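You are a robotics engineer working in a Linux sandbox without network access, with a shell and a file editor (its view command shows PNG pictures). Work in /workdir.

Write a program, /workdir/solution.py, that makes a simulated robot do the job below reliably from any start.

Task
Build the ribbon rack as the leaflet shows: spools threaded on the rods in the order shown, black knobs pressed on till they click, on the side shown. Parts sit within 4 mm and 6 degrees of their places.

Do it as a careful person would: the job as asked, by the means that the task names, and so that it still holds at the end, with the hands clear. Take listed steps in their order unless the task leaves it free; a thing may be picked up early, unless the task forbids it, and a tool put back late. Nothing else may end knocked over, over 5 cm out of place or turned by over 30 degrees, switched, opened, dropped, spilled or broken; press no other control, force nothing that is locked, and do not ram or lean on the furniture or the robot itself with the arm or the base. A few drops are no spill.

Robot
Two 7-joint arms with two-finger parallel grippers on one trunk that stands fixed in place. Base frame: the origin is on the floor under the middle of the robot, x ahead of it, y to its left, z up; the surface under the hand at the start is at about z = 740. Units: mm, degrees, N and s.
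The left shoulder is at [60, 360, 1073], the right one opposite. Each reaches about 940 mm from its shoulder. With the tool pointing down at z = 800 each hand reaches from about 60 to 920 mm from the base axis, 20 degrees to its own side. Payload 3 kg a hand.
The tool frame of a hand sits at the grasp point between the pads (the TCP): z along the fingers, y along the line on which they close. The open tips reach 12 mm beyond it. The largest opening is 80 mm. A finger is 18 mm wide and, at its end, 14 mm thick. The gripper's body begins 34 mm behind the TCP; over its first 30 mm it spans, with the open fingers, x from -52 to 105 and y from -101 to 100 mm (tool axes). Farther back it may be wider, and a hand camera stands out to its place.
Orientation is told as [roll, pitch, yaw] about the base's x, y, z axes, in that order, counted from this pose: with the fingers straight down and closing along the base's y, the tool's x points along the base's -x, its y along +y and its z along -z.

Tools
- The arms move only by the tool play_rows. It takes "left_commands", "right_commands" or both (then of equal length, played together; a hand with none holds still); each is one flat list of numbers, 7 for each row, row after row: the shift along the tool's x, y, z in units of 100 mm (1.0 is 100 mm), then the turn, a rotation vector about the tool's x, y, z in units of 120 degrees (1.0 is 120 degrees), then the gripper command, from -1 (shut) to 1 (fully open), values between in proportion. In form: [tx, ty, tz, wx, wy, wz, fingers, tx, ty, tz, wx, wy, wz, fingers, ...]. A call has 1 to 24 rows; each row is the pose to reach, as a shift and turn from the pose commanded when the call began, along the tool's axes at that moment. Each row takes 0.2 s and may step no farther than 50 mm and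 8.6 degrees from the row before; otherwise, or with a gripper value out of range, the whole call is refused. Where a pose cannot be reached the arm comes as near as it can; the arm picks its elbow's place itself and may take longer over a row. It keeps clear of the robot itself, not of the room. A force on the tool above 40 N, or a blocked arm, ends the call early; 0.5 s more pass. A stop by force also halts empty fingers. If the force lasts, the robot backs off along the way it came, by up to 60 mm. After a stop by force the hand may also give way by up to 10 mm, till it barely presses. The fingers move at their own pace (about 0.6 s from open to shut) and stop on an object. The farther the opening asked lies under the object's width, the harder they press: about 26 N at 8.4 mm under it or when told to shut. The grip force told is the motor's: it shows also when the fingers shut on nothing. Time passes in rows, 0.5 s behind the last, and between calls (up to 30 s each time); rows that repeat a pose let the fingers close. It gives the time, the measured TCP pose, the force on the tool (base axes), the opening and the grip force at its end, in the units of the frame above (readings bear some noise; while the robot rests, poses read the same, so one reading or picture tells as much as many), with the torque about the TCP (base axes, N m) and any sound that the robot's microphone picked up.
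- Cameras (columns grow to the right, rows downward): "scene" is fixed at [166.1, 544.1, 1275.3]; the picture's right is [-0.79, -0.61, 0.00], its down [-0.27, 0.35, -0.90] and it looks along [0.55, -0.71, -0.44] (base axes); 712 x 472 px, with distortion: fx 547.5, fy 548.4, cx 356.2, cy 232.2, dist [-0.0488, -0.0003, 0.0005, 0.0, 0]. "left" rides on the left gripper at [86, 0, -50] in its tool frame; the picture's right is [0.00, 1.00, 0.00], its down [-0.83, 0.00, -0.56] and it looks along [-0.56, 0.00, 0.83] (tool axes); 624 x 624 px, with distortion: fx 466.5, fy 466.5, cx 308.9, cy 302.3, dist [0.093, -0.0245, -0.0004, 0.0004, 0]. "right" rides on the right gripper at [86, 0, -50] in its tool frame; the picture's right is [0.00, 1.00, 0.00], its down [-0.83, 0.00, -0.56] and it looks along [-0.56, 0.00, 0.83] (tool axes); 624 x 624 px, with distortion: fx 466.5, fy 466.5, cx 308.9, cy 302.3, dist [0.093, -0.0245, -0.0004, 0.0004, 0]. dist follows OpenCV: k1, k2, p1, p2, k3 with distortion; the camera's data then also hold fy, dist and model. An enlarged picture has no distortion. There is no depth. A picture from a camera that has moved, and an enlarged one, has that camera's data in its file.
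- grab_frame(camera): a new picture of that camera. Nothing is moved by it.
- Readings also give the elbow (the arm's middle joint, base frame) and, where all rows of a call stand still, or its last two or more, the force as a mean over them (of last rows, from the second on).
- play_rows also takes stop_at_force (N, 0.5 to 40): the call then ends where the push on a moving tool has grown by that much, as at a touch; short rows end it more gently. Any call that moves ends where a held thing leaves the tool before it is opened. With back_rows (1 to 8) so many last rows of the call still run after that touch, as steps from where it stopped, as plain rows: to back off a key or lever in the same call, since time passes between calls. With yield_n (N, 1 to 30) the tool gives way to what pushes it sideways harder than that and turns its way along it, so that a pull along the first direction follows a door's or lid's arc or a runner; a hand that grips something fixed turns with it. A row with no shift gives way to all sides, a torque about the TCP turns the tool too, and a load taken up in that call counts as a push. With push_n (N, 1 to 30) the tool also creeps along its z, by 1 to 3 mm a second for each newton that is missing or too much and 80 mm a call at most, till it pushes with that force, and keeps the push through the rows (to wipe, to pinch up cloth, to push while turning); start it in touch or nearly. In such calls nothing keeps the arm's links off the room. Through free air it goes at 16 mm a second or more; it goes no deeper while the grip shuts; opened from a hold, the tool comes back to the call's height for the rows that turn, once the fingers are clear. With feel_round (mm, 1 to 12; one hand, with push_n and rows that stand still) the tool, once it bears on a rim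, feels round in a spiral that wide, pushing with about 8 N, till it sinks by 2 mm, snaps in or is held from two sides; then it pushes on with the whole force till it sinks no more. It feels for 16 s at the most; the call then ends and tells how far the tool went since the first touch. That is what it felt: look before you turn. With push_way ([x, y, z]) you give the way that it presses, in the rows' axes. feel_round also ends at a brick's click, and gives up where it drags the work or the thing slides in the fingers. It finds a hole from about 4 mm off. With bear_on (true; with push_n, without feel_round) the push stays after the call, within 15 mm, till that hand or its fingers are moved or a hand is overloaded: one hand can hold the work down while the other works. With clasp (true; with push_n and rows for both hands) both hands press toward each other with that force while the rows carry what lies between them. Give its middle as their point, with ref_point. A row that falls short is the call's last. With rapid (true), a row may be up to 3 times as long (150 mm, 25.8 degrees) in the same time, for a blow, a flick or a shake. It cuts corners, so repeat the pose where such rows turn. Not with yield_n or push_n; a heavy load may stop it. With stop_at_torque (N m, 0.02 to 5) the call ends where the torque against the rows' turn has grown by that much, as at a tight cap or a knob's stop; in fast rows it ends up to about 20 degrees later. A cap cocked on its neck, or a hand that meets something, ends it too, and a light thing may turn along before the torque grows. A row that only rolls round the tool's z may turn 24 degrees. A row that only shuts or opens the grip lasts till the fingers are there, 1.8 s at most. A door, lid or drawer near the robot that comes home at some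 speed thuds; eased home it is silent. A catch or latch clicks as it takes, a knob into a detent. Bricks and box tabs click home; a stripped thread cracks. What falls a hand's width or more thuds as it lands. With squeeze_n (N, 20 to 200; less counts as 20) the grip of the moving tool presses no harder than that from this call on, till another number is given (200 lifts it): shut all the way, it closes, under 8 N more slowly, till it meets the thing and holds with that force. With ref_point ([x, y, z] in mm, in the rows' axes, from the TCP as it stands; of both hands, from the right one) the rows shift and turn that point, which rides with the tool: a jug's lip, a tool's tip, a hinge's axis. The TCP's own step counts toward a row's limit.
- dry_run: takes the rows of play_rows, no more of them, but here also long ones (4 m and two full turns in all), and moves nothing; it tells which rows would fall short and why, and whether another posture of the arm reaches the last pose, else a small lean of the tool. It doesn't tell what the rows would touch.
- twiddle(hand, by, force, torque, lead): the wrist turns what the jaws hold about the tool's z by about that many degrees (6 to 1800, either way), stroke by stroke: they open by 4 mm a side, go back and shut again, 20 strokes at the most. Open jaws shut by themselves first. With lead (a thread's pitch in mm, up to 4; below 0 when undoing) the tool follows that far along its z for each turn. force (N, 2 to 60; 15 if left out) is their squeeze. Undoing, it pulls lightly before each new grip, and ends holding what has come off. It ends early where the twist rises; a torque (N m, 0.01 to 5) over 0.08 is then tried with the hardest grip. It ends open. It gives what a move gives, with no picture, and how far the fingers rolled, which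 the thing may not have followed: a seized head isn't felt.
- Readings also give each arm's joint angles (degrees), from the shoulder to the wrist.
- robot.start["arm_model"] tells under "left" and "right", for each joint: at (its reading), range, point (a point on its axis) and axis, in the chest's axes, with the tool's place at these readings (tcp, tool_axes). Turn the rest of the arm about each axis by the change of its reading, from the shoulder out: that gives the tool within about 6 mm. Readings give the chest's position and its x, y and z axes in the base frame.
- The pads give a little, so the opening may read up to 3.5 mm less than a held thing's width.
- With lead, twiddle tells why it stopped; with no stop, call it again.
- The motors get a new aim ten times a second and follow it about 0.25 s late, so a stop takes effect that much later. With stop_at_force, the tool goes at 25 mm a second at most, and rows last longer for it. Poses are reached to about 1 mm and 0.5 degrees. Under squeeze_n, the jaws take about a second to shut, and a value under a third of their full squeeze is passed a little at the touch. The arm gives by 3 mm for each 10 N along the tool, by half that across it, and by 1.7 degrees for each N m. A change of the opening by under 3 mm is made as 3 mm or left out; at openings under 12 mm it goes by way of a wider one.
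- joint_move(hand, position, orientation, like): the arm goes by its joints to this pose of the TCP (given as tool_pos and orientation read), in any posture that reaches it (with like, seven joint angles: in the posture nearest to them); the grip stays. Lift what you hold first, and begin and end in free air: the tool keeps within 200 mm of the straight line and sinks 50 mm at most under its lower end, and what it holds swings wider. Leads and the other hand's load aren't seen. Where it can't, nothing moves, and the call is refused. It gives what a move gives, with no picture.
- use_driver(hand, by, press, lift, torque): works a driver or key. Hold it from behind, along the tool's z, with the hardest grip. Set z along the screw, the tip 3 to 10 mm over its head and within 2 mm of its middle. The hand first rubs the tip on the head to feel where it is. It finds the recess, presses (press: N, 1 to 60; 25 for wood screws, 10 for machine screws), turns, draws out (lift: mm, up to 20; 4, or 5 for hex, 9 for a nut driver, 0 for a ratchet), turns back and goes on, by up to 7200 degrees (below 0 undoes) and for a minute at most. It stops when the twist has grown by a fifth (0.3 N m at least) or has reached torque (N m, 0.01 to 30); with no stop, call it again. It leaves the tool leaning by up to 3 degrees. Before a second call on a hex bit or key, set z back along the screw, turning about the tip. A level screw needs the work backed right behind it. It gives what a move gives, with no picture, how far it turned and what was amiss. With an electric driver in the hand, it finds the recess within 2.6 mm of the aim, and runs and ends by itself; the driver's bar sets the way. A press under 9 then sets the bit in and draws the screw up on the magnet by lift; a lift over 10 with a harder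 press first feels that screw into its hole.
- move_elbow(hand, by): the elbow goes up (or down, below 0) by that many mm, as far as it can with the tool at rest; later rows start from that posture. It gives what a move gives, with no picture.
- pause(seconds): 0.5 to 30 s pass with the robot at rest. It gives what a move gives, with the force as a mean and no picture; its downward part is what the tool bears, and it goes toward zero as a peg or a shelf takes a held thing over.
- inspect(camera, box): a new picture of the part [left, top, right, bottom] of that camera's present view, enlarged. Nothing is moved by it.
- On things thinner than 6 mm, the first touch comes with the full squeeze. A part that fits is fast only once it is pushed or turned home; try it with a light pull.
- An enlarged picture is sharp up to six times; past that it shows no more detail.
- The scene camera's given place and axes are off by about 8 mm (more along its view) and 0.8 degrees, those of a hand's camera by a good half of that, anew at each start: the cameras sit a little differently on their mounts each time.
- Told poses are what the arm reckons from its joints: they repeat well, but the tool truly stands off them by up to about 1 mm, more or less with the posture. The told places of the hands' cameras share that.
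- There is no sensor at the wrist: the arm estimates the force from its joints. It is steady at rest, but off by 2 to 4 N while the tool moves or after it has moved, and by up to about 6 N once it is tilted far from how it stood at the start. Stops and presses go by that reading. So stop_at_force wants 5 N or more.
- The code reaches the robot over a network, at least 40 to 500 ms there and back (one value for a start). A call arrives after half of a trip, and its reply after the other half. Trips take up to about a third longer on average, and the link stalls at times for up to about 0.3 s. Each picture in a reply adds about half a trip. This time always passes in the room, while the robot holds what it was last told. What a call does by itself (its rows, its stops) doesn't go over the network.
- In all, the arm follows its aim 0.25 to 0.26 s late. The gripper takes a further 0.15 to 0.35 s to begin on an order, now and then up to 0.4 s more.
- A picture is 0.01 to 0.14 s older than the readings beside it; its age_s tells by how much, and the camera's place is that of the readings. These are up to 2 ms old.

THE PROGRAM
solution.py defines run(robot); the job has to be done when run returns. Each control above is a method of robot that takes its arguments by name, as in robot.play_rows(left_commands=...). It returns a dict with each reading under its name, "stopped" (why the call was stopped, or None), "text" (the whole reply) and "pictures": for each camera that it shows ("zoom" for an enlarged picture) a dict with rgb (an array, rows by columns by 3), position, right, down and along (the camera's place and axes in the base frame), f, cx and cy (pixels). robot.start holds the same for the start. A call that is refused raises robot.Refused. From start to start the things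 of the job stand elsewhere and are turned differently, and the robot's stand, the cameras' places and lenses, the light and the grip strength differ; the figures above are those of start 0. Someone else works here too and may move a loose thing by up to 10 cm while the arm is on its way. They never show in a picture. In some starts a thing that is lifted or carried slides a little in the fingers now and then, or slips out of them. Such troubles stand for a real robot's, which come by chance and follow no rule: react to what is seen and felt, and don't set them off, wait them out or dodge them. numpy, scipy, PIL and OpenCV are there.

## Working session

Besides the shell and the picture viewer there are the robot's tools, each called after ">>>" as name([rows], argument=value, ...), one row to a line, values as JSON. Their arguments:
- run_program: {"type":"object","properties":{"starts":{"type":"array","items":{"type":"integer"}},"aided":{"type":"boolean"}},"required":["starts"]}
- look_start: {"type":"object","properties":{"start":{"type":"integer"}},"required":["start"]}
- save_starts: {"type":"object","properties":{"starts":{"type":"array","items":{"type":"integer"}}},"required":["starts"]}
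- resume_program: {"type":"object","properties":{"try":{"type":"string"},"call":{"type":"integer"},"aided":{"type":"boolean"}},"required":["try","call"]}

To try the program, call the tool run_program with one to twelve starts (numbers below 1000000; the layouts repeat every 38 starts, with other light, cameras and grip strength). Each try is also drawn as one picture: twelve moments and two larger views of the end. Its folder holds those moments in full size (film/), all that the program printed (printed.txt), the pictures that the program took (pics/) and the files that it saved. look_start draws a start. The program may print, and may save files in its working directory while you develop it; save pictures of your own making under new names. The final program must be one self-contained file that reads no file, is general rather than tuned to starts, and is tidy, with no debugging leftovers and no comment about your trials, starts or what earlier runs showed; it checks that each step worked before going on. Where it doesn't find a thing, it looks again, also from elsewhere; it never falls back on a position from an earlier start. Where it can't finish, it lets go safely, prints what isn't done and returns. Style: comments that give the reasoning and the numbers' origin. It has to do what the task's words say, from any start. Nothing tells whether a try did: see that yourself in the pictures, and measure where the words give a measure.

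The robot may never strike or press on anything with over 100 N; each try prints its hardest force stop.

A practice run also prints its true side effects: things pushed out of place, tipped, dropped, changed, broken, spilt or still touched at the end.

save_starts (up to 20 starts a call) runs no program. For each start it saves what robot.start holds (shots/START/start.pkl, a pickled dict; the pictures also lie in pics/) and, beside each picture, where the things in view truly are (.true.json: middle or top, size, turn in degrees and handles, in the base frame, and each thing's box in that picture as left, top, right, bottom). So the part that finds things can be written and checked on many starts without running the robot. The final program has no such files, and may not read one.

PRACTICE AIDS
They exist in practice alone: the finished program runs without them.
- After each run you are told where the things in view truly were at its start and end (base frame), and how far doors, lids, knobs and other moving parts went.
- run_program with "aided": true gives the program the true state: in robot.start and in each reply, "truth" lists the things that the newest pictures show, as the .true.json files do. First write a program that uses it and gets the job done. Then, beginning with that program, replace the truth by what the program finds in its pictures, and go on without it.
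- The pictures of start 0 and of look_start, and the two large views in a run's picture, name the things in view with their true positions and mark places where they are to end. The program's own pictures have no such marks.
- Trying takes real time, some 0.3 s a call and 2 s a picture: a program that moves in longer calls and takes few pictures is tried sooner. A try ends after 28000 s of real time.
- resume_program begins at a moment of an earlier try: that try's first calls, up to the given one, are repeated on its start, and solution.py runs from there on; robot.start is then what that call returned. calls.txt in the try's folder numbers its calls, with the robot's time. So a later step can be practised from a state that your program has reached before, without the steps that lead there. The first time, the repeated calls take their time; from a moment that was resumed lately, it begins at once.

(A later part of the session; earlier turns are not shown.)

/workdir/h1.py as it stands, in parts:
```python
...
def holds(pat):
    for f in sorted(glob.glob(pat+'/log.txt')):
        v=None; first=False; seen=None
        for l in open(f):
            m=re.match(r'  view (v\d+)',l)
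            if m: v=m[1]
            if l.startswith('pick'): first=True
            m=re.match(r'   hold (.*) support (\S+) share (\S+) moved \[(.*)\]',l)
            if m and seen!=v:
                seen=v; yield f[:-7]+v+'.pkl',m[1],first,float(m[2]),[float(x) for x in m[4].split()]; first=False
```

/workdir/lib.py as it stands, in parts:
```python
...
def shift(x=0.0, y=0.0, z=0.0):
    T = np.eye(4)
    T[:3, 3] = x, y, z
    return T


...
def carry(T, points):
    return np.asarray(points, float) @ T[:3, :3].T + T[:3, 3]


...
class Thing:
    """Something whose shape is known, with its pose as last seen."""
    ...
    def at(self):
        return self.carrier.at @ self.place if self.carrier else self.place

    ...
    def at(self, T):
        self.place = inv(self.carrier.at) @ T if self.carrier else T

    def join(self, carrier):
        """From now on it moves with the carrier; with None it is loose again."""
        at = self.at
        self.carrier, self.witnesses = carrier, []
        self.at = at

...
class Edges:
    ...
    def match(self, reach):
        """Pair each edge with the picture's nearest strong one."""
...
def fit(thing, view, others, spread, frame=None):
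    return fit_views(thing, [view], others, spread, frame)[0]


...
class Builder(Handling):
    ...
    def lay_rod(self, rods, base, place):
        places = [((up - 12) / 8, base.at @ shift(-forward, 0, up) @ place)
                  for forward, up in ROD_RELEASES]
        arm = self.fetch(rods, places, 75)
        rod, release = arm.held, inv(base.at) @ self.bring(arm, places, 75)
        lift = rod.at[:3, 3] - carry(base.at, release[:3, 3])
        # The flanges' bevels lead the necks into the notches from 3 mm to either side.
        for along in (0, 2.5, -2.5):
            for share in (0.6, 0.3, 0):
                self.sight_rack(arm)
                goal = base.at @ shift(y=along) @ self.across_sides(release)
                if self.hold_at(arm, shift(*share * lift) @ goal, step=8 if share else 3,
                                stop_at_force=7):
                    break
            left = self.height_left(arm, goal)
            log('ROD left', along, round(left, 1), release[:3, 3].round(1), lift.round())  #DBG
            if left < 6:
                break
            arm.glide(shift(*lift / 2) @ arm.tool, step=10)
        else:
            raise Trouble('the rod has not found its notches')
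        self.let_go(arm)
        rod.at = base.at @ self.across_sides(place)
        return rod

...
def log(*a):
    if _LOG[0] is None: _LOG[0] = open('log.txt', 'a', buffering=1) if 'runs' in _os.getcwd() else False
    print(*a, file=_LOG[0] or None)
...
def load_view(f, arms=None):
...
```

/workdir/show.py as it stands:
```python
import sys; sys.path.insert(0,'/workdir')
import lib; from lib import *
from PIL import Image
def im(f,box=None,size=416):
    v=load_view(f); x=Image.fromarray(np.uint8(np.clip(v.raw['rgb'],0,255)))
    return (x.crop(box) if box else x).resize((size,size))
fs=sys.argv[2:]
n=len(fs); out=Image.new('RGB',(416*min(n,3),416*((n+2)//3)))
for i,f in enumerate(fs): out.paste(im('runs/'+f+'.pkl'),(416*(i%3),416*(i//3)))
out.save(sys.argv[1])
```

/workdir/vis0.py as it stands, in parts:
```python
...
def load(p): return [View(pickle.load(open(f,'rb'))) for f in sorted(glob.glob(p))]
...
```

View /workdir/v/a.png

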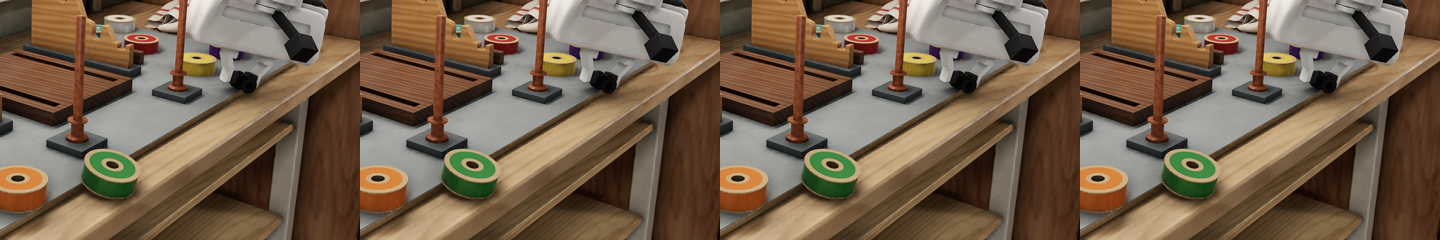

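```bash
cd /workdir && grep -n "" runs/041_start16/log.txt | grep -vE "ratio|spot|confirm (red|teal|blue|white|yellow|purple|pink|green|orange|black)" | sed -E 's/ +/ /g' | awk '/CHECKPOINT 21/{f=1} f' | cut -c1-210 | head -62 | tail -50; for r in runs/04[01]_*; do echo $r $(grep -E "ROD left|FIT loaded" $r/log.txt | sed -E 's/ +/ /g; s/FIT loaded rod/FIT/; s/support//; s/\[\(.*//; s/ROD left//' | cut -c1-60 | tr '\n' '|') ; done | cut -c1-420
```

```text
990: view v106 call 405 seen-aim [-0.01 0.29 -0.33] [ 0.23 -0.06 0.04]
991: confirm loaded rod support 0.65 share 1.0 True moved [ 0.2 0.4 0. -0. -0.1 -2. ] at [ 565.7 -154.5 832.5]
992: rows left [ 564.8 -154.7 840.7] err [-0.3 -0.3 0.1 -0.1 0.2 0.1] F [ 1.3 -1. 2.1] gap 71.4 [ 75 65 -18 76 -76 81 -42] {'stop_at_force': 10.0} 
993: fingers left 0 -> 54.4 grip 24.0 F [ 1.3 -0.9 2.2] 
994:TIP 7 y 1.0
995: rows left [ 565.4 -155.3 904.1] err [0.4 0.5 0.1 0.1 0.1 0.1] F [ 2.2 -0.1 0.5] gap 54.4 [ 53 40 0 88 -47 55 -70] 
996: view v107 call 409 seen-aim [ 0.71 -0.37 -0.11] [0.21 0.01 0.03]
997: hold loaded rod support 0.51 share 0.65 moved [ 0.89 -0.3 0.92 0. 0.31 0.39]
998: swing left [628.5 -96.9 910.2] err [ 0.2 -0.3 -0. 0.1 -0.1 -0.4] gap 54.4 [ 36 37 10 96 -69 45 -115] dq 0.6 t 796.4 
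999: swing left [656. -45.5 920.9] err [-0.2 -0.4 -0.3 -0.1 -0.1 0. ] gap 54.4 [ 19 33 19 104 -91 35 -159] dq 1.3 t 798.3 
1000: view v108 call 412 seen-aim [-0.16 -0.13 0.36] [0.14 0.03 0.04]
1001: hold loaded rod support 0.55 share 0.66 moved [-0.8 -0.06 1.52 -0. 0.42 -0.13]
1002: confirm base support 0.62 share 0.18 True moved [-0.9 0.2 -0.1 0. 0. -0. ] at [693.8 -36.7 757.9]
1003: rows left [654. -48. 891.7] err [ 0.6 -0.2 -0.1 0.1 -0.1 -0.1] F [-0.1 -1.2 1.1] gap 54.4 [ 21 36 18 102 -94 36 -156] {'stop_at_force': 7} 
1004: view v109 call 414 seen-aim [-0.12 -0.84 -0.09] [ 0.01 -0.21 0.13]
1005: hold loaded rod support 0.57 share 0.67 moved [ 0.28 -0.01 0.01 -0. 0.43 -0.21]
1006: confirm base support 0.57 share 0.24 True moved [ 0.4 0.1 -0.6 0.1 -0.1 -0.1] at [694.2 -36.5 757.4]
1007: rows left [653.8 -47.6 868.6] err [ 0.5 -0.1 -0.4 0.1 -0.1 0. ] F [-0.1 -0.4 1.5] gap 54.4 [ 22 39 17 101 -97 36 -153] {'stop_at_force': 7} 
1008: view v110 call 416 seen-aim [-0.11 -0.65 0.2 ] [ 0.14 -0.13 0.07]
1009: hold loaded rod support 0.54 share 0.66 moved [-2.3 -0.05 0.18 0. 0.59 0.09]
1010: confirm base support 0.59 share 0.24 True moved [ 0.4 -0.3 -0.5 -0.1 -0.2 -0.5] at [694.6 -36.8 757.5]
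1011: rows left [654.2 -48.7 846. ] err [-0.4 -0.2 -0.2 0.1 -0. -0. ] F [ 1.1 -0.9 -0.1] gap 54.4 [ 23 42 16 100 -99 36 -151] {'stop_at_force': 7} 
1012:ROD left 0 0.3 [-38. 83.5 95. ] [-0. 0. 76.]
1013: fingers left 63.0 -> 63.4 grip 0.3 F [ 0.9 -1. 0.8] 
1014: rows left [598.4 -52. 895.1] err [-0.3 0.4 0.4 0.1 -0. -0. ] F [ 1.1 -1.1 0.1] gap 63.4 [ 24 30 19 111 -95 38 -150] 
1015: swing left [601.4 -31.2 906.6] err [ 0.2 0.8 -0.6 0.1 0.1 0.1] gap 63.4 [ 30 28 11 108 -53 40 -52] dq 0.8 t 811.4 
1016: swing left [595.5 -40.3 932.7] err [ 0.2 -0.1 -0.7 -0. -0. -0. ] gap 63.4 [ 36 26 2 106 -12 40 48] dq 1.0 t 814.5 
1017: view v111 call 422 seen-aim [ 0.04 -0.23 0.66] [ 0.04 -0.1 0.01]
1018: confirm base support 0.72 share 0.3 True moved [ 0.5 -0.4 -0.1 0.1 0.1 0.6] at [695.2 -37.2 757.9]
1019:FIT loaded rod 1 support 0.17 [-5. 0.5 0.2 0.2 0.3 0. ] True [('ibbon rod', [724.0, -28.0, 848.0], -178.0, 90), ('ibbon rod', [664.0, -24.0, 825.0], -175.0, 86)]
1020: swing left [617.2 -88.1 931.7] err [-0. 0.2 0.4 -0.2 -0.2 -0.1] gap 63.4 [ 44 38 -3 85 -11 58 94] dq 2.0 t 816.8 
1021: view v112 call 424 seen-aim [ 0.18 -0.13 0.06] [ 0.32 -0.08 0.08]
1022: confirm base support 0.65 share 0.51 True moved [-0.7 -0.7 0.4 -0.4 0.2 -0.1] at [694.5 -37.8 758.3]
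1023:FIT loaded rod 2 support 0.17 [-10.9 -1.2 -1.1 -2.2 -0.4 -0. ] False [('ibbon rod', [724.0, -28.0, 848.0], -178.0, 90), ('ibbon rod', [664.0, -24.0, 825.0], -175.0, 86)]
1024: swing left [614.7 9.1 932.4] err [-0. 0.1 -0.3 -0. -0.1 -0. ] gap 63.4 [ 23 24 10 111 -3 35 -10] dq 2.3 t 820.5 
1025: view v113 call 426 seen-aim [-0.08 0.55 0.41] [ 0.01 -0.12 0.05]
1026: confirm base support 0.68 share 0.52 True moved [-0.2 -0.6 -0.6 -0.2 0. 0. ] at [694.9 -37.8 757.3]
1027:FIT loaded rod 3 support 0.55 [-2.5 13.8 -2.4 -3.8 3.6 2.3] False [('ibbon rod', [724.0, -28.0, 848.0], -178.0, 90), ('ibbon rod', [664.0, -24.0, 825.0], -175.0, 86)]
1028:TROUBLE the loaded rod is not seen to have gone home
1029: swing left [594.5 -35.8 981. ] err [ 0.4 -0.2 0.3 0. 0.1 -0.1] gap 63.4 [33 27 4 94 1 63 36] dq 0.8 t 827.3 
1030: view v114 call 430 seen-aim [-0.32 -0.16 -0.07] [0. 0.03 0.01]
1031: swing left [ 637.6 -102. 981.5] err [ 0.1 -0.6 -0.2 -0.1 0. 0. ] gap 63.4 [ 48 40 -15 74 15 66 96] dq 1.0 t 829.7 
1032: view v115 call 432 seen-aim [ 0.76 -0.29 0.32] [0.06 0.05 0.09]
1033: swing left [637.2 30.9 981.6] err [ 0.4 0.3 -0.3 -0.2 -0.1 -0. ] gap 63.4 [ 28 27 3 94 -4 63 -32] dq 3.0 t 833.7 
1034: view v116 call 434 seen-aim [0.3 0.5 0.07] [ 0.05 -0.27 0.02]
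1035: hunt loaded rod [672. -37. 801.] z [ 0.15 -0.98 -0.11] 0.29 [(np.float32(0.11), np.float64(0.9), False), (np.float32(0.43), np.float64(0.9), False), (np.float32(0.32), np.float64(0.91), False)] True
1036: peaks [0.42 0.39 0.39 0.38 0.37 0.36]
1037: peaks [0.48 0.38 0.37 0.35 0.35 0.34]
1038: peaks [0.42 0.36 0.35 0.34 0.34 0.32]
1039: hunt loaded rod [665. -34. 825.] z [ 0.1 -0.99 0.06] 0.76 [(np.float32(0.84), np.float64(1.0), True), (np.float32(0.76), np.float64(1.0), True), (np.float32(0.71), np.float64(1.0), True)] True
runs/040_start1
runs/040_start10 0 0.1 [ 23. 83.5 130. ] [-1. 0. 75.]|FIT 1 0.79 [-1.2 -0.3 1.6 0.2 0.5 0. ] True | 0 -0.0 [-38. 83.5 95. ] [-0. -0. 75.]|FIT 1 0.72 [-3. 0.1 1.8 -0.3 -0.2 -0. ] True |FIT 1 0.81 [-1.7 -0.6 2. 0. 0.7 0. ] True |
runs/040_start11 0 -0.4 [ 26. 83.5 120. ] [ 1. -0. 75.]|FIT 1 0.75 [-1.1 -0.1 2.2 0.5 0.5 0. ] True | 0 0.5 [-38. 83.5 95. ] [ 0. 1. 75.]|FIT 1 0.69 [-0.6 -2.3 1.1 -0.1 -0.6 -0. ] True |FIT 1 0.74 [-1.6 0.5 2.4 0.6 0.6 -0. ] True |
runs/040_start12 0 0.5 [ 28. 83.5 116. ] [ 1. 0. 75.]|FIT 1 0.77 [ 0.4 -0.5 2.2 -0.2 -0.7 0. ] True |
runs/040_start2 0 -0.4 [ 26. 83.5 120. ] [ 0. 1. 74.]|FIT 1 0.77 [-1.5 0.2 1.7 0.5 0.7 0. ] True | 0 0.1 [-38. 83.5 95. ] [-0. -0. 75.]|FIT 1 0.63 [-3.5 -0.2 1.8 0.3 0.6 -0. ] True |FIT 1 0.78 [-2.7 0.9 1.6 0.6 1.1 0. ] True |
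runs/040_start3 0 -0.2 [ 26. 83.5 120. ] [-0. -0. 75.]|FIT 1 0.78 [-0.6 -0.4 2.2 -0.1 0.1 -0. ] True | 0 0.4 [-38. 83.5 95. ] [-0. -1. 75.]|FIT 1 0.68 [-2.6 0.7 0.7 -0. -0.4 -0. ] True |FIT 1 0.79 [-1.2 -0.1 2.3 -0.1 0.2 -0. ] True |
runs/040_start4
runs/040_start5 0 0.5 [ 26. 83.5 120. ] [ 0. 0. 75.]|FIT 1 0.32 [-5. -0.5 -0.3 -1.4 -1. -0. ] False |FIT 2 0.69 [-0.1 17.1 -2.9 -0.4 0.3 -0.1] False |FIT 3 0.72 [-0.1 16.2 -2.6 -1.2 0.3 0.7] False | 0 0.1 [ 30. 83.5 111. ] [-1. -0. 75.]|FIT 1 0.74 [ 1.2 -1.5 1.6 -0.5 -0.2 -0. ] True |
runs/040_start6 0 0.2 [ 23. 83.5 130. ] [ 0. -0. 75.]|FIT 1 0.71 [-2.3 2.3 1.1 0.5 1. 0. ] True | 0 -0.3 [-38. 83.5 95. ] [-0. 0. 75.]|FIT 1 0.8 [-2.3 -0.7 1.4 -0.2 -0.2 0. ] True |FIT 1 0.7 [-3.9 3.5 0.9 0.9 1.4 0. ] True |
runs/040_start7 0 -0.3 [ 26. 83.5 120. ] [-0. -0. 75.]|FIT 1 0.57 [ 0.4 0.1 -0.4 -0.5 -0.6 0. ] True |FIT 2 0.65 [-1.3 2.1 0.9 0.5 0.4 3.2] True | 0 0.3 [-38. 83.5 95. ] [-1. 0. 75.]|FIT 1 0.77 [-3.9 -0.7 1.1 -0.3 -0.3 -0. ] True |FIT 1 0.74 [-1.1 1.6 0.9 0.6 0.1 3.2] True |
runs/040_start8 0 -0.6 [ 23. 83.5 130. ] [-0. 0. 75.]|FIT 1 0.8 [-1.4 -0.6 0.8 0.2 0.3 0. ] True | 0 -0.8 [-38. 83.5 95. ] [-1. 0. 75.]|FIT 1 0.72 [-3.3 -0. 1.5 0.1 -0.4 0. ] True |FIT 1 0.74 [-1.9 -0.4 1.1 0.2 0.4 0. ] True |
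runs/040_start9 0 0.1 [ 28. 83.5 116. ] [ 0. 1. 75.]|FIT 1 0.79 [ 1.5 -1.4 2.9 -0.3 -0.7 -0. ] True | 0 -0.9 [-38. 83.5 95. ] [ 0. -0. 75.]|FIT 1 0.73 [-4.3 0.6 0.9 -0.1 -0.2 -0. ] True |FIT 1 0.76 [ 0.6 -0.6 3.3 -0.2 -0.7 -0. ] True |
runs/041_start1 0 -0.4 [ 26. 83.5 120. ] [ 1. -0. 74.]|FIT 1 0.76 [-1.6 0.5 2.7 0.5 0.3 0. ] True | 0 -0.1 [-38. 83.5 95. ] [-1. -0. 74.]|FIT 1 0.64 [-3.5 0.4 1.7 -0.2 -0.5 -0. ] True |FIT 1 0.75 [-1.2 -0.1 2.9 0.5 0.3 0. ] True |
runs/041_start12 0 -0.6 [ 26. 83.5 120. ] [-0. -0. 75.]|FIT 1 0.73 [-0.7 0.1 2. 0.4 0.3 0. ] True | 0 0.3 [-38. 83.5 95. ] [ 0. -0. 75.]|FIT 1 0.74 [-4.3 -0.5 0.7 -0.2 0.5 -0. ] True |FIT 1 0.73 [-1. -1.3 1.9 -0.1 0.6 -0. ] True |
runs/041_start13
runs/041_start14 0 0.2 [ 28. 83.5 116. ] [-0. -0. 75.]|FIT 1 0.81 [-0.9 -0.5 2.2 0.1 0.5 0. ] True | 0 0.4 [-38. 83.5 95. ] [-0. 0. 75.]|FIT 1 0.74 [-4.5 -0.3 0.7 -0.2 0.4 -0. ] True |FIT 1 0.77 [-1.1 -0.5 2.1 0.2 0.5 0. ] True |
runs/041_start15 0 0.4 [ 24. 83.5 125. ] [ 0. -0. 75.]|FIT 1 0.78 [-0.6 -0.4 2.9 0.5 0. 0. ] True | 0 0.3 [-38. 83.5 95. ] [-1. 0. 75.]|FIT 1 0.77 [-1.9 -0.3 0.3 -0. -1. 0. ] True |FIT 1 0.77 [-1.5 -0. 2.9 0.6 0.4 0. ] True |
runs/041_start16 0 0.6 [ 28. 83.5 116. ] [-0. -0. 74.]|FIT 1 0.78 [-0. -0.1 2.3 0.4 0.1 0. ] True | 0 0.3 [-38. 83.5 95. ] [-0. 0. 76.]|FIT 1 0.17 [-5. 0.5 0.2 0.2 0.3 0. ] True |FIT 2 0.17 [-10.9 -1.2 -1.1 -2.2 -0.4 -0. ] False |FIT 3 0.55 [-2.5 13.8 -2.4 -3.8 3.6 2.3] False |
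runs/041_start17 0 0.3 [ 26. 83.5 120. ] [ 1. 0. 75.]|FIT 1 0.75 [-1.2 0.8 1.8 0.4 0.3 -0. ] True | 0 0.6 [-38. 83.5 95. ] [-0. -1. 75.]|FIT 1 0.59 [-2.3 0.2 -1.2 -0.5 -1.5 -0. ] True |FIT 2 0.68 [-1.5 -1.8 0.4 -0.5 -0.6 0. ] True |FIT 1 0.74 [-0.9 0.7 1.5 0.7 0.6 -0. ] True |
runs/041_start18 0 0.4 [ 28. 83.5 116. ] [ 0. -0. 75.]|FIT 1 0.8 [-0.9 -0.2 2.1 0.3 0.7 -0. ] True | 0 0.2 [-38. 83.5 95. ] [-0. -1. 75.]|FIT 1 0.78 [-3.7 -0.8 1.5 -0.1 0.2 -0. ] True |FIT 1 0.76 [-1.4 0.1 2. 0.3 0.8 -0. ] True |
runs/041_start19 0 -0.8 [ 26. 83.5 120. ] [ 1. -0. 75.]|FIT 1 0.7 [-2.3 2.2 2.2 0.6 0.8 0. ] True |
runs/041_start20
runs/041_start4 0 0.2 [ 26. 83.5 120. ] [ 0. -0. 75.]|FIT 1 0.78 [ 0. -2.5 1.9 -0.4 -0.1 -0. ] True | 0 -0.3 [-38. 83.5 95. ] [-1. 0. 75.]|FIT 1 0.72 [-5.9 2.1 1.4 0.5 0.3 0. ] True |FIT 1 0.72 [ 0.7 -2.9 2.1 -0.6 -0.2 -0. ] True |
runs/041_start5 0 -0.6 [ 26. 83.5 120. ] [ 0. -1. 75.]|FIT 1 0.82 [-1.3 -0.9 1.9 0. 0.6 0. ] True | 0 -0.1 [-38. 83.5 95. ] [ 0. 0. 75.]|FIT 1 0.12 [-2.2 0.4 2.1 0.1 -0.9 -0. ] True |FIT 2 0.13 [-7.9 4.3 -2.3 0.9 -1.2 -0. ] False |FIT 3 0.3 [-16.2 13.9 0.7 -0.5 -0. 0.1] False | 0 0.3 [-38. 83.5 95. ] [ 0. 0. 74.]|FIT 1 0.73 [-2.6 0.9 2.1 0.2 -0.8 -0. ] True |FIT 1 0.83 [-2.1 -0.8 2.1 -0.2 0.7 0. ] True |
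```

```bash
cd /workdir && python show.py v/a.png 041_start16/v110 041_start16/v111 041_start16/v112 041_start16/v113 041_start16/v114 041_start16/v116; grep -n "CHECKPOINT 2[01]" runs/041_start16/log.txt;  grep -n "" runs/041_start16/log.txt | sed -n '978,990p' | cut -c1-170; grep -A14 "ROD left" runs/041_start5/log.txt | grep FIT | cut -c1-220;
```

```text
969:CHECKPOINT 20 call 389 t 725.8 clock 1523
978:CHECKPOINT 21 call 396 t 741.3 clock 1554
978:CHECKPOINT 21 call 396 t 741.3 clock 1554
979:costs [7.62]
980:pick loaded rod left cost 7.6 [  0.   1.  92.  69. -69.  69.] 72 tool z [ 0.87  0.5  -0.  ] t 667.0
981:  swing right [ 449.5 -457.5 1030.3] err [ 0.5 -0.3 -0.3 -0.1 -0.1 -0.2] gap 0.0 [-13 -23  -1 149   0  54 -14] dq 0.6 t 773.0 
982:  swing left [ 529.1  256.2 1003.9] err [ 0.7  0.2  0.4  0.1 -0.1  0. ] gap 62.4 [ 20   0   0 128 -24  66 -19] dq 5.7 t 777.3 
983:  swing left [568.   67.1 976.5] err [ 0.4 -0.5  0.3 -0.1 -0.1 -0.1] gap 62.4 [ 53  24 -10 106 -49  79 -34] dq 1.6 t 779.0 
984:  swing left [ 471.9 -193.6  971.5] err [ 0.1 -0.2  0.8  0.1 -0.3 -0. ] gap 62.4 [ 83  49 -16  84 -72  91 -50] dq 0.9 t 781.4 
985:  swing left [ 501.1 -194.5  841.9] err [ 0.5  0.2 -0.3  0.   0.2  0.1] gap 62.4 [ 79  67 -15  70 -71  89 -45] dq 0.9 t 783.4 
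986:  fingers left 72 -> 71.4 grip 0.0 F [ 1.8 -1.   2.6] 
987:  view v105 call 403 seen-aim [-0.69 -0.59  0.05] [ 0.21 -0.2   0.01]
988:   confirm loaded rod support 0.63 share 0.97 True moved [ 1.8 -0.2 -0.3 -0.1  0.1 -0. ] at [ 566.2 -154.4  832.4]
989:  rows left [ 530.9 -174.7  840.8] err [-0.1 -0.1  0.3  0.   0.1  0.2] F [ 1.  -1.7  2.7] gap 71.4 [ 77  66 -16  73 -73  86 -44] {'stop_at_force': 10.0} 
990:  view v106 call 405 seen-aim [-0.01  0.29 -0.33] [ 0.23 -0.06  0.04]
FIT loaded rod 1 support 0.82 [-1.3 -0.9  1.9  0.   0.6  0. ] True [('ibbon rod', [781.0, -26.0, 848.0], -179.0, 90), ('ibbon rod', [621.0, -147.0, 822.0], -89.0, 0)]
FIT loaded rod 1 support 0.12 [-2.2  0.4  2.1  0.1 -0.9 -0. ] True [('ibbon rod', [781.0, -26.0, 848.0], -179.0, 90), ('ibbon rod', [719.0, -21.0, 837.0], 180.0, 99)]
FIT loaded rod 2 support 0.13 [-7.9  4.3 -2.3  0.9 -1.2 -0. ] False [('ibbon rod', [781.0, -26.0, 848.0], -179.0, 90), ('ibbon rod', [719.0, -21.0, 837.0], 180.0, 99)]
FIT loaded rod 1 support 0.73 [-2.6  0.9  2.1  0.2 -0.8 -0. ] True [('ibbon rod', [781.0, -26.0, 848.0], -179.0, 90), ('ibbon rod', [720.0, -26.0, 803.0], -180.0, 90)]
FIT side 1 support 0.8 [ 0.6 -0.   0.3  0.9 -0.2  0.3] True [('rack side', [751.0, 27.0, 815.0], -89.0, 0), ('rack side', [752.0, -98.0, 815.0], -89.0, 0)]
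```

View /workdir/v/a.png

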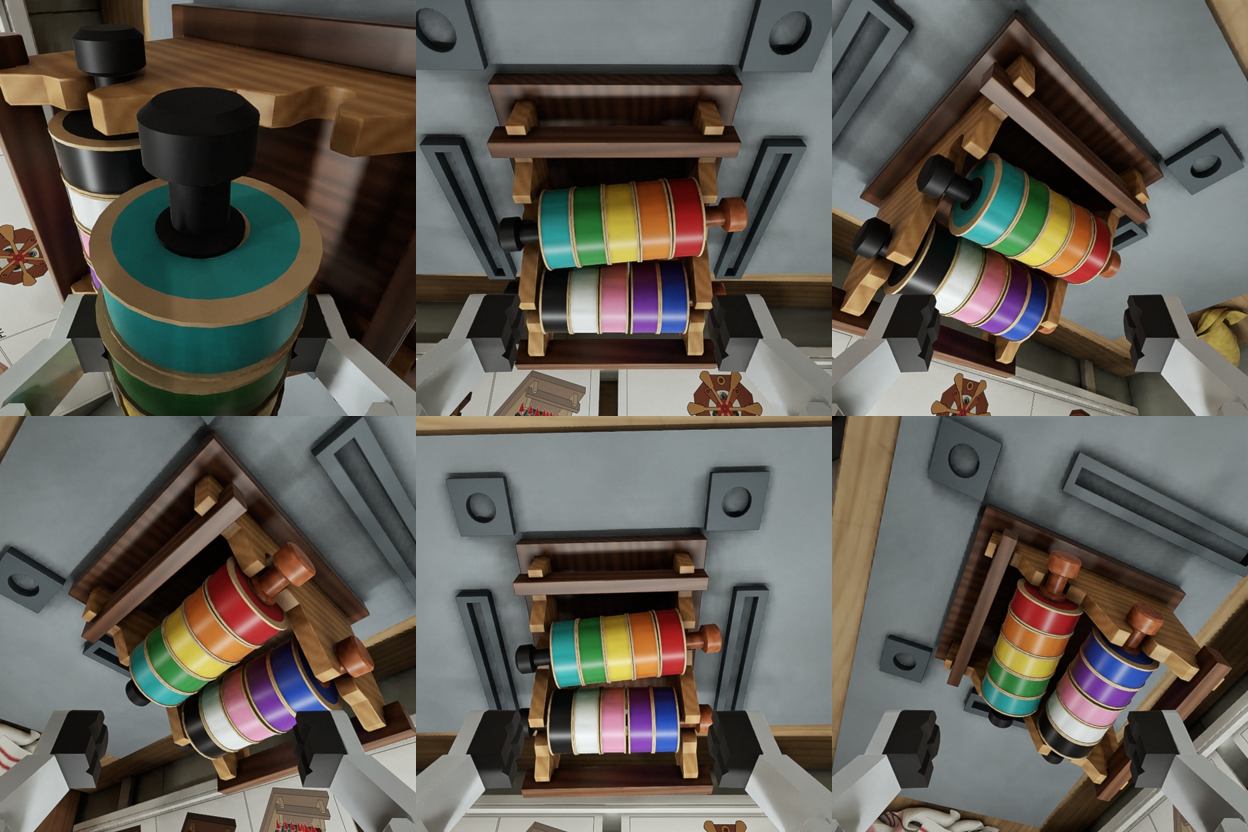

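```bash
cd /workdir && cat > q5.py <<'E'
from lib import *
import glob,re,pickle
for d in sorted(glob.glob('runs/04[01]_*')):
    L=open(d+'/log.txt').read().split('\n'); last=None; first=None; holds=[]
    for i,l in enumerate(L):
        m=re.match(r'  view (v\d+)',l)
        if m: last=m.group(1)
        if l.startswith('pick loaded'): holds=[]; pk=l[16:22]+re.sub(' +',' ',l[l.index('['):l.index(']')+1])
        if 'hold loaded' in l: holds.append(re.sub(' +',' ',l.split('support')[1]))
        if l.startswith('ROD left'):
            c=pickle.load(open(f'{d}/{last}.pkl','rb')); T=c['truth']
            if not T: continue
            est=c['tool']@c['held'][2]
            mid=carry(est,(0,0,73))
            rods=[t for t in T if t['name']=='ribbon rod']
            if not rods: print(d,'no rod'); continue
            r=min(rods,key=lambda t:np.linalg.norm(t['centre']-mid))
            ok=[x for x in L[i:i+40] if x.startswith('FIT loaded')]
            ok='TROUBLE' not in ' '.join(L[i:i+22]) and ok and float(ok[0].split()[5])>0.5
            print(d[5:],pk,'est-true',(mid-r['centre']).round(1),'tool z',c['tool'][:3,2].round(2),'tilt',r['tilt'],'ax',est[:3,2].round(2),'yaw',r['yaw'],'OK' if ok else 'BAD', 'x moves',[float(h.split('[')[1].split()[0]) for h in holds])
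E
python q5.py | sed -E 's/ +/ /g' | cut -c1-210
```

```text
040_start10 left c[ 0. 1. 92. 69. -69. 69.] est-true [ 0.5 -0.8 -0.9] tool z [ 0.57 0.05 -0.82] tilt 90 ax [-0.02 -1. 0. ] yaw 0.0 OK x moves [-3.81, 0.2, -0.08, -0.03]
040_start10 right [ 0. 1. 92. 69. -69. 69.] est-true [ 0.4 -0.8 2. ] tool z [ 0.74 0. -0.67] tilt 89 ax [ 0. -1. -0.] yaw -3.0 OK x moves [-3.7, 0.2, 0.04, -0.15]
040_start11 left c[ 0. 1. 92. 69. -69. 69.] est-true [-0.1 1.1 1. ] tool z [ 0.74 -0.04 -0.67] tilt 88 ax [-0.01 -1. 0.01] yaw 179.0 OK x moves [-4.04, -0.05, 0.04, 0.02]
040_start11 left c[ 0. 1. 92. 69. -69. 69.] est-true [-0. 1. 1.3] tool z [ 0.74 -0.03 -0.67] tilt 89 ax [-0.01 -1. 0. ] yaw 180.0 OK x moves [-3.66, 0.22, 0.06, -0.09]
040_start12 left c[ 0. 1. 92. 69. -69. 69.] est-true [-2.9 -1.2 -1.4] tool z [ 0.06 -0.74 -0.67] tilt 92 ax [-1. -0.02 0. ] yaw -87.0 OK x moves [-0.8, 0.85, -0.4, 0.84, -3.66]
040_start2 left c[ 0. 1. 92. 69. -69. 69.] est-true [0.1 0.1 2. ] tool z [ 0.74 -0. -0.67] tilt 86 ax [ 0. -1. 0.] yaw 180.0 OK x moves [-3.71, 1.25, -0.33, 0.61]
040_start2 left c[ 0. 1. 92. 69. -69. 69.] est-true [ 0.3 -0. 1.4] tool z [ 0.74 0.01 -0.67] tilt 89 ax [ 0. -1. -0.] yaw -179.0 OK x moves [-0.22, -2.92, 0.0, 0.01]
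040_start3 left c[ 0. 1. 92. 69. -69. 69.] est-true [1. 0.6 1.5] tool z [ 0.74 -0.01 -0.67] tilt 89 ax [ 0.02 -1. 0. ] yaw -179.0 OK x moves [-4.63, -0.02, 0.01, 0.0]
040_start3 left c[ 0. 1. 92. 69. -69. 69.] est-true [ 2.7 0.9 -0.1] tool z [ 0.57 0. -0.82] tilt 90 ax [ 0.01 -1. 0. ] yaw -179.0 OK x moves [-3.97, -0.03, -0.02, -0.0]
040_start5 left c[ 0. 1. 92. 69. -69. 69.] est-true [-0.2 -4. 1.2] tool z [ 0.75 0.05 -0.66] tilt 88 ax [ 0.01 -1. 0. ] yaw -180.0 BAD x moves [-0.53, -0.18, 0.94, 0.49]
040_start5 right [ 0. 5. 92. 69. -69. 69.] est-true [ 1.8 0.6 -3.7] tool z [ 0.74 0.04 -0.67] tilt 91 ax [ 0.01 -1. 0. ] yaw -179.0 OK x moves [0.13, -0.02, 0.04, -0.04]
040_start6 left c[ 0. 1. 92. 69. -69. 69.] est-true [-0.5 0.3 0.8] tool z [ 0.57 0.02 -0.82] tilt 89 ax [ 0.01 -1. -0. ] yaw 0.0 OK x moves [-3.99, 0.35, 0.02, 0.05]
040_start6 right [ 0. 1. 92. 69. -69. 69.] est-true [ 0.2 -1.1 2.3] tool z [ 0.75 -0.02 -0.66] tilt 86 ax [-0.01 -1. 0.01] yaw -20.0 OK x moves [-3.53, -0.01, 1.8, -1.66]
040_start7 left c[ 0. 1. 92. 69. -69. 69.] est-true [ 0.5 -0.7 2.1] tool z [ 0.74 0.03 -0.67] tilt 86 ax [-0. -1. 0.] yaw 0.0 OK x moves [-4.27, 2.6, 0.4, 0.28]
040_start7 right [ 0. 1. 92. 69. -69. 69.] est-true [-1.2 -0.8 3.5] tool z [ 0.74 -0. -0.67] tilt 86 ax [-0.01 -1. -0. ] yaw -30.0 OK x moves [-4.24, 0.32, 1.47, 0.1]
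040_start8 left c[ 0. 1. 92. 69. -69. 69.] est-true [-0.3 1.9 1.6] tool z [ 0.57 0.03 -0.82] tilt 89 ax [ 0.02 -1. -0. ] yaw 1.0 OK x moves [-1.1, -3.42, 0.06, 0.0]
040_start8 right [ 0. 1. 92. 69. -69. 69.] est-true [-0.4 0.3 -0.8] tool z [ 0.75 0.02 -0.67] tilt 90 ax [ 0.02 -1. 0. ] yaw 0.0 OK x moves [-3.42, 0.11, 0.07, -0.03]
040_start9 right [ 0. 1. 92. 69. -69. 69.] est-true [1.2 0.2 0.9] tool z [ 0.74 0.07 -0.67] tilt 90 ax [ 0.04 -1. 0. ] yaw -178.0 OK x moves [-3.19, 0.34, 0.03, 0.01]
040_start9 right [ 0. 1. 92. 69. -69. 69.] est-true [ 0.5 0.6 -0.3] tool z [ 0.74 0.03 -0.67] tilt 90 ax [ 0.05 -1. 0.01] yaw 2.0 OK x moves [-3.36, -0.03, -0.07, -0.03]
041_start1 right [ 0. 1. 92. 69. -69. 69.] est-true [0.1 1.1 2.1] tool z [ 0.74 -0.02 -0.67] tilt 88 ax [ 0.01 -1. -0. ] yaw -8.0 OK x moves [-3.63, 0.54, 0.08, -0.0]
041_start1 left c[ 0. 1. 92. 69. -69. 69.] est-true [-0.9 1. 1. ] tool z [ 0.75 -0.01 -0.66] tilt 89 ax [ 0.01 -1. 0. ] yaw -179.0 OK x moves [-4.88, 0.27, 0.03, -0.04]
041_start12 left c[ 0. 1. 92. 69. -69. 69.] est-true [ 1.3 -1.3 -1.7] tool z [ 0.01 -0.74 -0.67] tilt 90 ax [-1. -0.01 0. ] yaw -89.0 OK x moves [-4.07, -0.3, -0.08, 0.09]
041_start12 left c[ 0. 1. 92. 69. -69. 69.] est-true [0.8 0.2 0.8] tool z [ 0.03 -0.74 -0.67] tilt 89 ax [-1. -0.01 -0. ] yaw 91.0 OK x moves [-0.58, -1.83, -0.26, 0.14]
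041_start14 left c[ 0. 1. 92. 69. -69. 69.] est-true [-0.9 -0.8 2.8] tool z [ 0.74 -0. -0.67] tilt 85 ax [ 0. -1. 0.] yaw -180.0 OK x moves [-0.74, -1.36, -1.36, 0.07]
041_start14 left c[ 0. 1. 92. 69. -69. 69.] est-true [-1.2 -1. 1.8] tool z [ 0.75 -0.03 -0.67] tilt 89 ax [-0. -1. 0.01] yaw -179.0 OK x moves [-0.05, -2.98, -0.07, -0.06]
041_start15 left c[ 0. 1. 92. 69. -69. 69.] est-true [-1.3 -0.7 1.4] tool z [ 0.57 -0.02 -0.82] tilt 89 ax [ 0. -1. -0.] yaw -1.0 OK x moves [-3.91, 0.29, -0.04, -0.0]
041_start15 left c[ 0. 1. 92. 69. -69. 69.] est-true [-1.1 -0.3 -3.9] tool z [ 0.75 0.01 -0.66] tilt 92 ax [-0.01 -1. -0. ] yaw 178.0 OK x moves [-2.76, -4.68, -0.12, 0.27, 0.05]
041_start16 left c[ 0. 1. 92. 69. -69. 69.] est-true [1.7 1.5 1. ] tool z [ 0.74 0.02 -0.67] tilt 89 ax [ 0.03 -1. -0. ] yaw -177.0 OK x moves [-4.58, -0.08, 0.02, -0.03]
041_start16 left c[ 0. 1. 92. 69. -69. 69.] est-true [ 0.7 -4.3 1.3] tool z [ 0.75 0.04 -0.66] tilt 90 ax [ 0.03 -1. -0. ] yaw -177.0 BAD x moves [0.89, -0.8, 0.28, -2.3]
041_start17 right [ 0. 1. 92. 69. -69. 69.] est-true [0.9 0.4 0.9] tool z [ 0.74 -0.02 -0.67] tilt 89 ax [-0.03 -1. -0. ] yaw -175.0 OK x moves [-0.06, -3.19, 0.03, 0.06]
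041_start17 right [ 0. 1. 92. 69. -69. 69.] est-true [ 0.5 0.5 -0.1] tool z [ 0.75 -0.04 -0.67] tilt 89 ax [-0.03 -1. 0. ] yaw -5.0 OK x moves [-3.73, -0.0, 0.09, -0.05]
041_start18 left c[ 0. 1. 92. 69. -69. 69.] est-true [ 2.7 0.3 -4.5] tool z [ 0.74 0.03 -0.67] tilt 91 ax [ 0.01 -1. 0. ] yaw -179.0 OK x moves [-3.68, -0.45, -0.03, 0.14]
041_start18 left c[ 0. 1. 92. 69. -69. 69.] est-true [ 0.4 0.7 -4. ] tool z [ 0.74 0.01 -0.67] tilt 91 ax [ 0. -1. 0.] yaw 179.0 OK x moves [-3.64, -0.22, 0.02, 0.15]
041_start19 right [ 0. 1. 92. 69. -69. 69.] est-true [ 0.4 0.3 -1.6] tool z [ 0.74 0.02 -0.67] tilt 90 ax [ 0.01 -1. -0. ] yaw 173.0 OK x moves [-3.48, -0.03, 0.01, -0.17]
041_start4 left c[ 0. 1. 92. 69. -69. 69.] est-true [-0.3 0.6 2.2] tool z [ 0.74 -0.01 -0.67] tilt 85 ax [ 0. -1. 0.01] yaw -180.0 OK x moves [-3.45, 0.14, 0.43, 0.0]
041_start4 left c[ 0. 1. 92. 69. -69. 69.] est-true [-0.8 0.8 1. ] tool z [ 0.74 -0.02 -0.67] tilt 89 ax [ 0. -1. -0.01] yaw -180.0 OK x moves [-3.85, -0.04, 0.03, -0.11]
041_start5 left c[ 0. 1. 92. 69. -69. 69.] est-true [-0.2 1.2 1.8] tool z [ 0.74 -0.01 -0.67] tilt 88 ax [ 0.01 -1. -0. ] yaw -179.0 OK x moves [-0.6, 1.77, -3.59, 0.16, 0.04]
041_start5 left c[ 0. 1. 92. 69. -69. 69.] est-true [-0.2 -4.4 0.4] tool z [ 0.74 0.03 -0.67] tilt 91 ax [-0. -1. 0.01] yaw -179.0 BAD x moves [-0.92, 1.56, 0.46, 0.7]
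041_start5 right [ 0. 5. 71. 58. -58. 76.] est-true [-0.3 -0.8 -2.7] tool z [ 0.56 -0.23 -0.8 ] tilt 90 ax [ 0.01 -1. -0.01] yaw -179.0 OK x moves [0.33, -0.47, -0.02, 0.15]
```

```bash
cd /workdir && cat > q6.py <<'E'
from lib import *
import glob,re,pickle,io,contextlib
for d in ['runs/041_start16','runs/041_start5','runs/040_start5','runs/041_start15','runs/041_start14']:
    L=open(d+'/log.txt').read().split('\n'); last=None; k=0
    for i,l in enumerate(L):
        m=re.match(r'  view (v\d+)',l)
        if m: last=m.group(1)
        if l.startswith('pick loaded'): k=0
        if 'hold loaded' in l and 'hold' not in L[i-1]:
            k+=1
            if k not in (1,3): continue
            v=load_view(f'{d}/{last}.pkl'); c=v.raw; arm=v.arm; arm.at=arm.tool
            rods=[t for t in c['truth'] if t['name']=='ribbon rod']
            out=[]
            for dz in (-8,-4,0,4):
                part=Thing('loaded rod',c['held'][2]@shift(z=dz)); part.carrier=arm; arm.held=part
                e=fit(part,v,[],(2,0.7,2,0.5,2,0.5),v.tool)
                mid=carry(part.at,(0,0,73)); r=min(rods,key=lambda t:np.linalg.norm(t['centre']-mid))
                out.append((round(float(e.support),2),round(float((mid-r['centre'])@part.at[:3,2]),1)))
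            print(d[5:],last,k,out)
E
python q6.py
```

```text
041_start16 v070 1 [(0.8, -1.7), (0.81, -1.7), (0.76, -1.6), (0.58, 4.4)]
041_start16 v072 3 [(0.47, -11.4), (0.68, -1.8), (0.69, -1.7), (0.64, 3.3)]
041_start16 v107 1 [(0.69, -1.1), (0.66, -1.0), (0.51, 4.7), (0.53, 6.7)]
041_start16 v109 3 [(0.7, -1.4), (0.69, -1.4), (0.57, 3.8), (0.56, 3.8)]
041_start5 v084 1 [(0.68, -0.6), (0.74, -0.4), (0.55, 3.3), (0.46, 8.8)]
041_start5 v086 3 [(0.49, -8.9), (0.63, -0.7), (0.64, -0.7), (0.52, 3.8)]
041_start5 v121 1 [(0.75, -0.6), (0.77, -0.6), (0.57, 3.0), (0.57, 3.4)]
041_start5 v123 3 [(0.48, -2.9), (0.6, -0.7), (0.54, 5.0), (0.54, 8.4)]
041_start5 v133 1 [(0.53, -10.6), (0.59, 0.6), (0.58, 0.6), (0.69, 3.8)]
041_start5 v135 3 [(0.45, -4.4), (0.72, 0.6), (0.72, 0.6), (0.67, 3.3)]
040_start5 v097 1 [(0.54, -1.8), (0.65, -1.4), (0.58, 2.0), (0.5, 7.8)]
040_start5 v099 3 [(0.5, -1.9), (0.67, -1.0), (0.53, 3.5), (0.51, 7.3)]
040_start5 v106 1 [(0.44, -8.2), (0.52, -4.7), (0.65, 0.2), (0.56, 5.2)]
040_start5 v108 3 [(0.41, -8.6), (0.68, -0.3), (0.69, -0.3), (0.68, -0.3)]
041_start15 v082 1 [(0.72, -0.5), (0.73, -0.5), (0.73, -0.5), (0.52, 1.3)]
041_start15 v084 3 [(0.43, -7.0), (0.6, 1.2), (0.65, 0.6), (0.49, 5.9)]
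041_start15 v119 1 [(0.65, -1.3), (0.68, -1.2), (0.48, 0.6), (0.44, 5.5)]
041_start15 v121 3 [(0.43, -8.3), (0.67, -0.4), (0.73, -0.1), (0.69, -0.2)]
041_start14 v085 1 [(0.65, -1.1), (0.77, -1.4), (0.58, 1.4), (0.58, 1.5)]
041_start14 v087 3 [(0.52, -3.0), (0.58, 0.3), (0.59, 0.4), (0.55, 5.9)]
041_start14 v122 1 [(0.71, -0.8), (0.74, -0.7), (0.59, 2.8), (0.54, 2.9)]
041_start14 v124 3 [(0.49, -7.1), (0.63, 0.8), (0.62, 0.9), (0.54, 4.8)]
```

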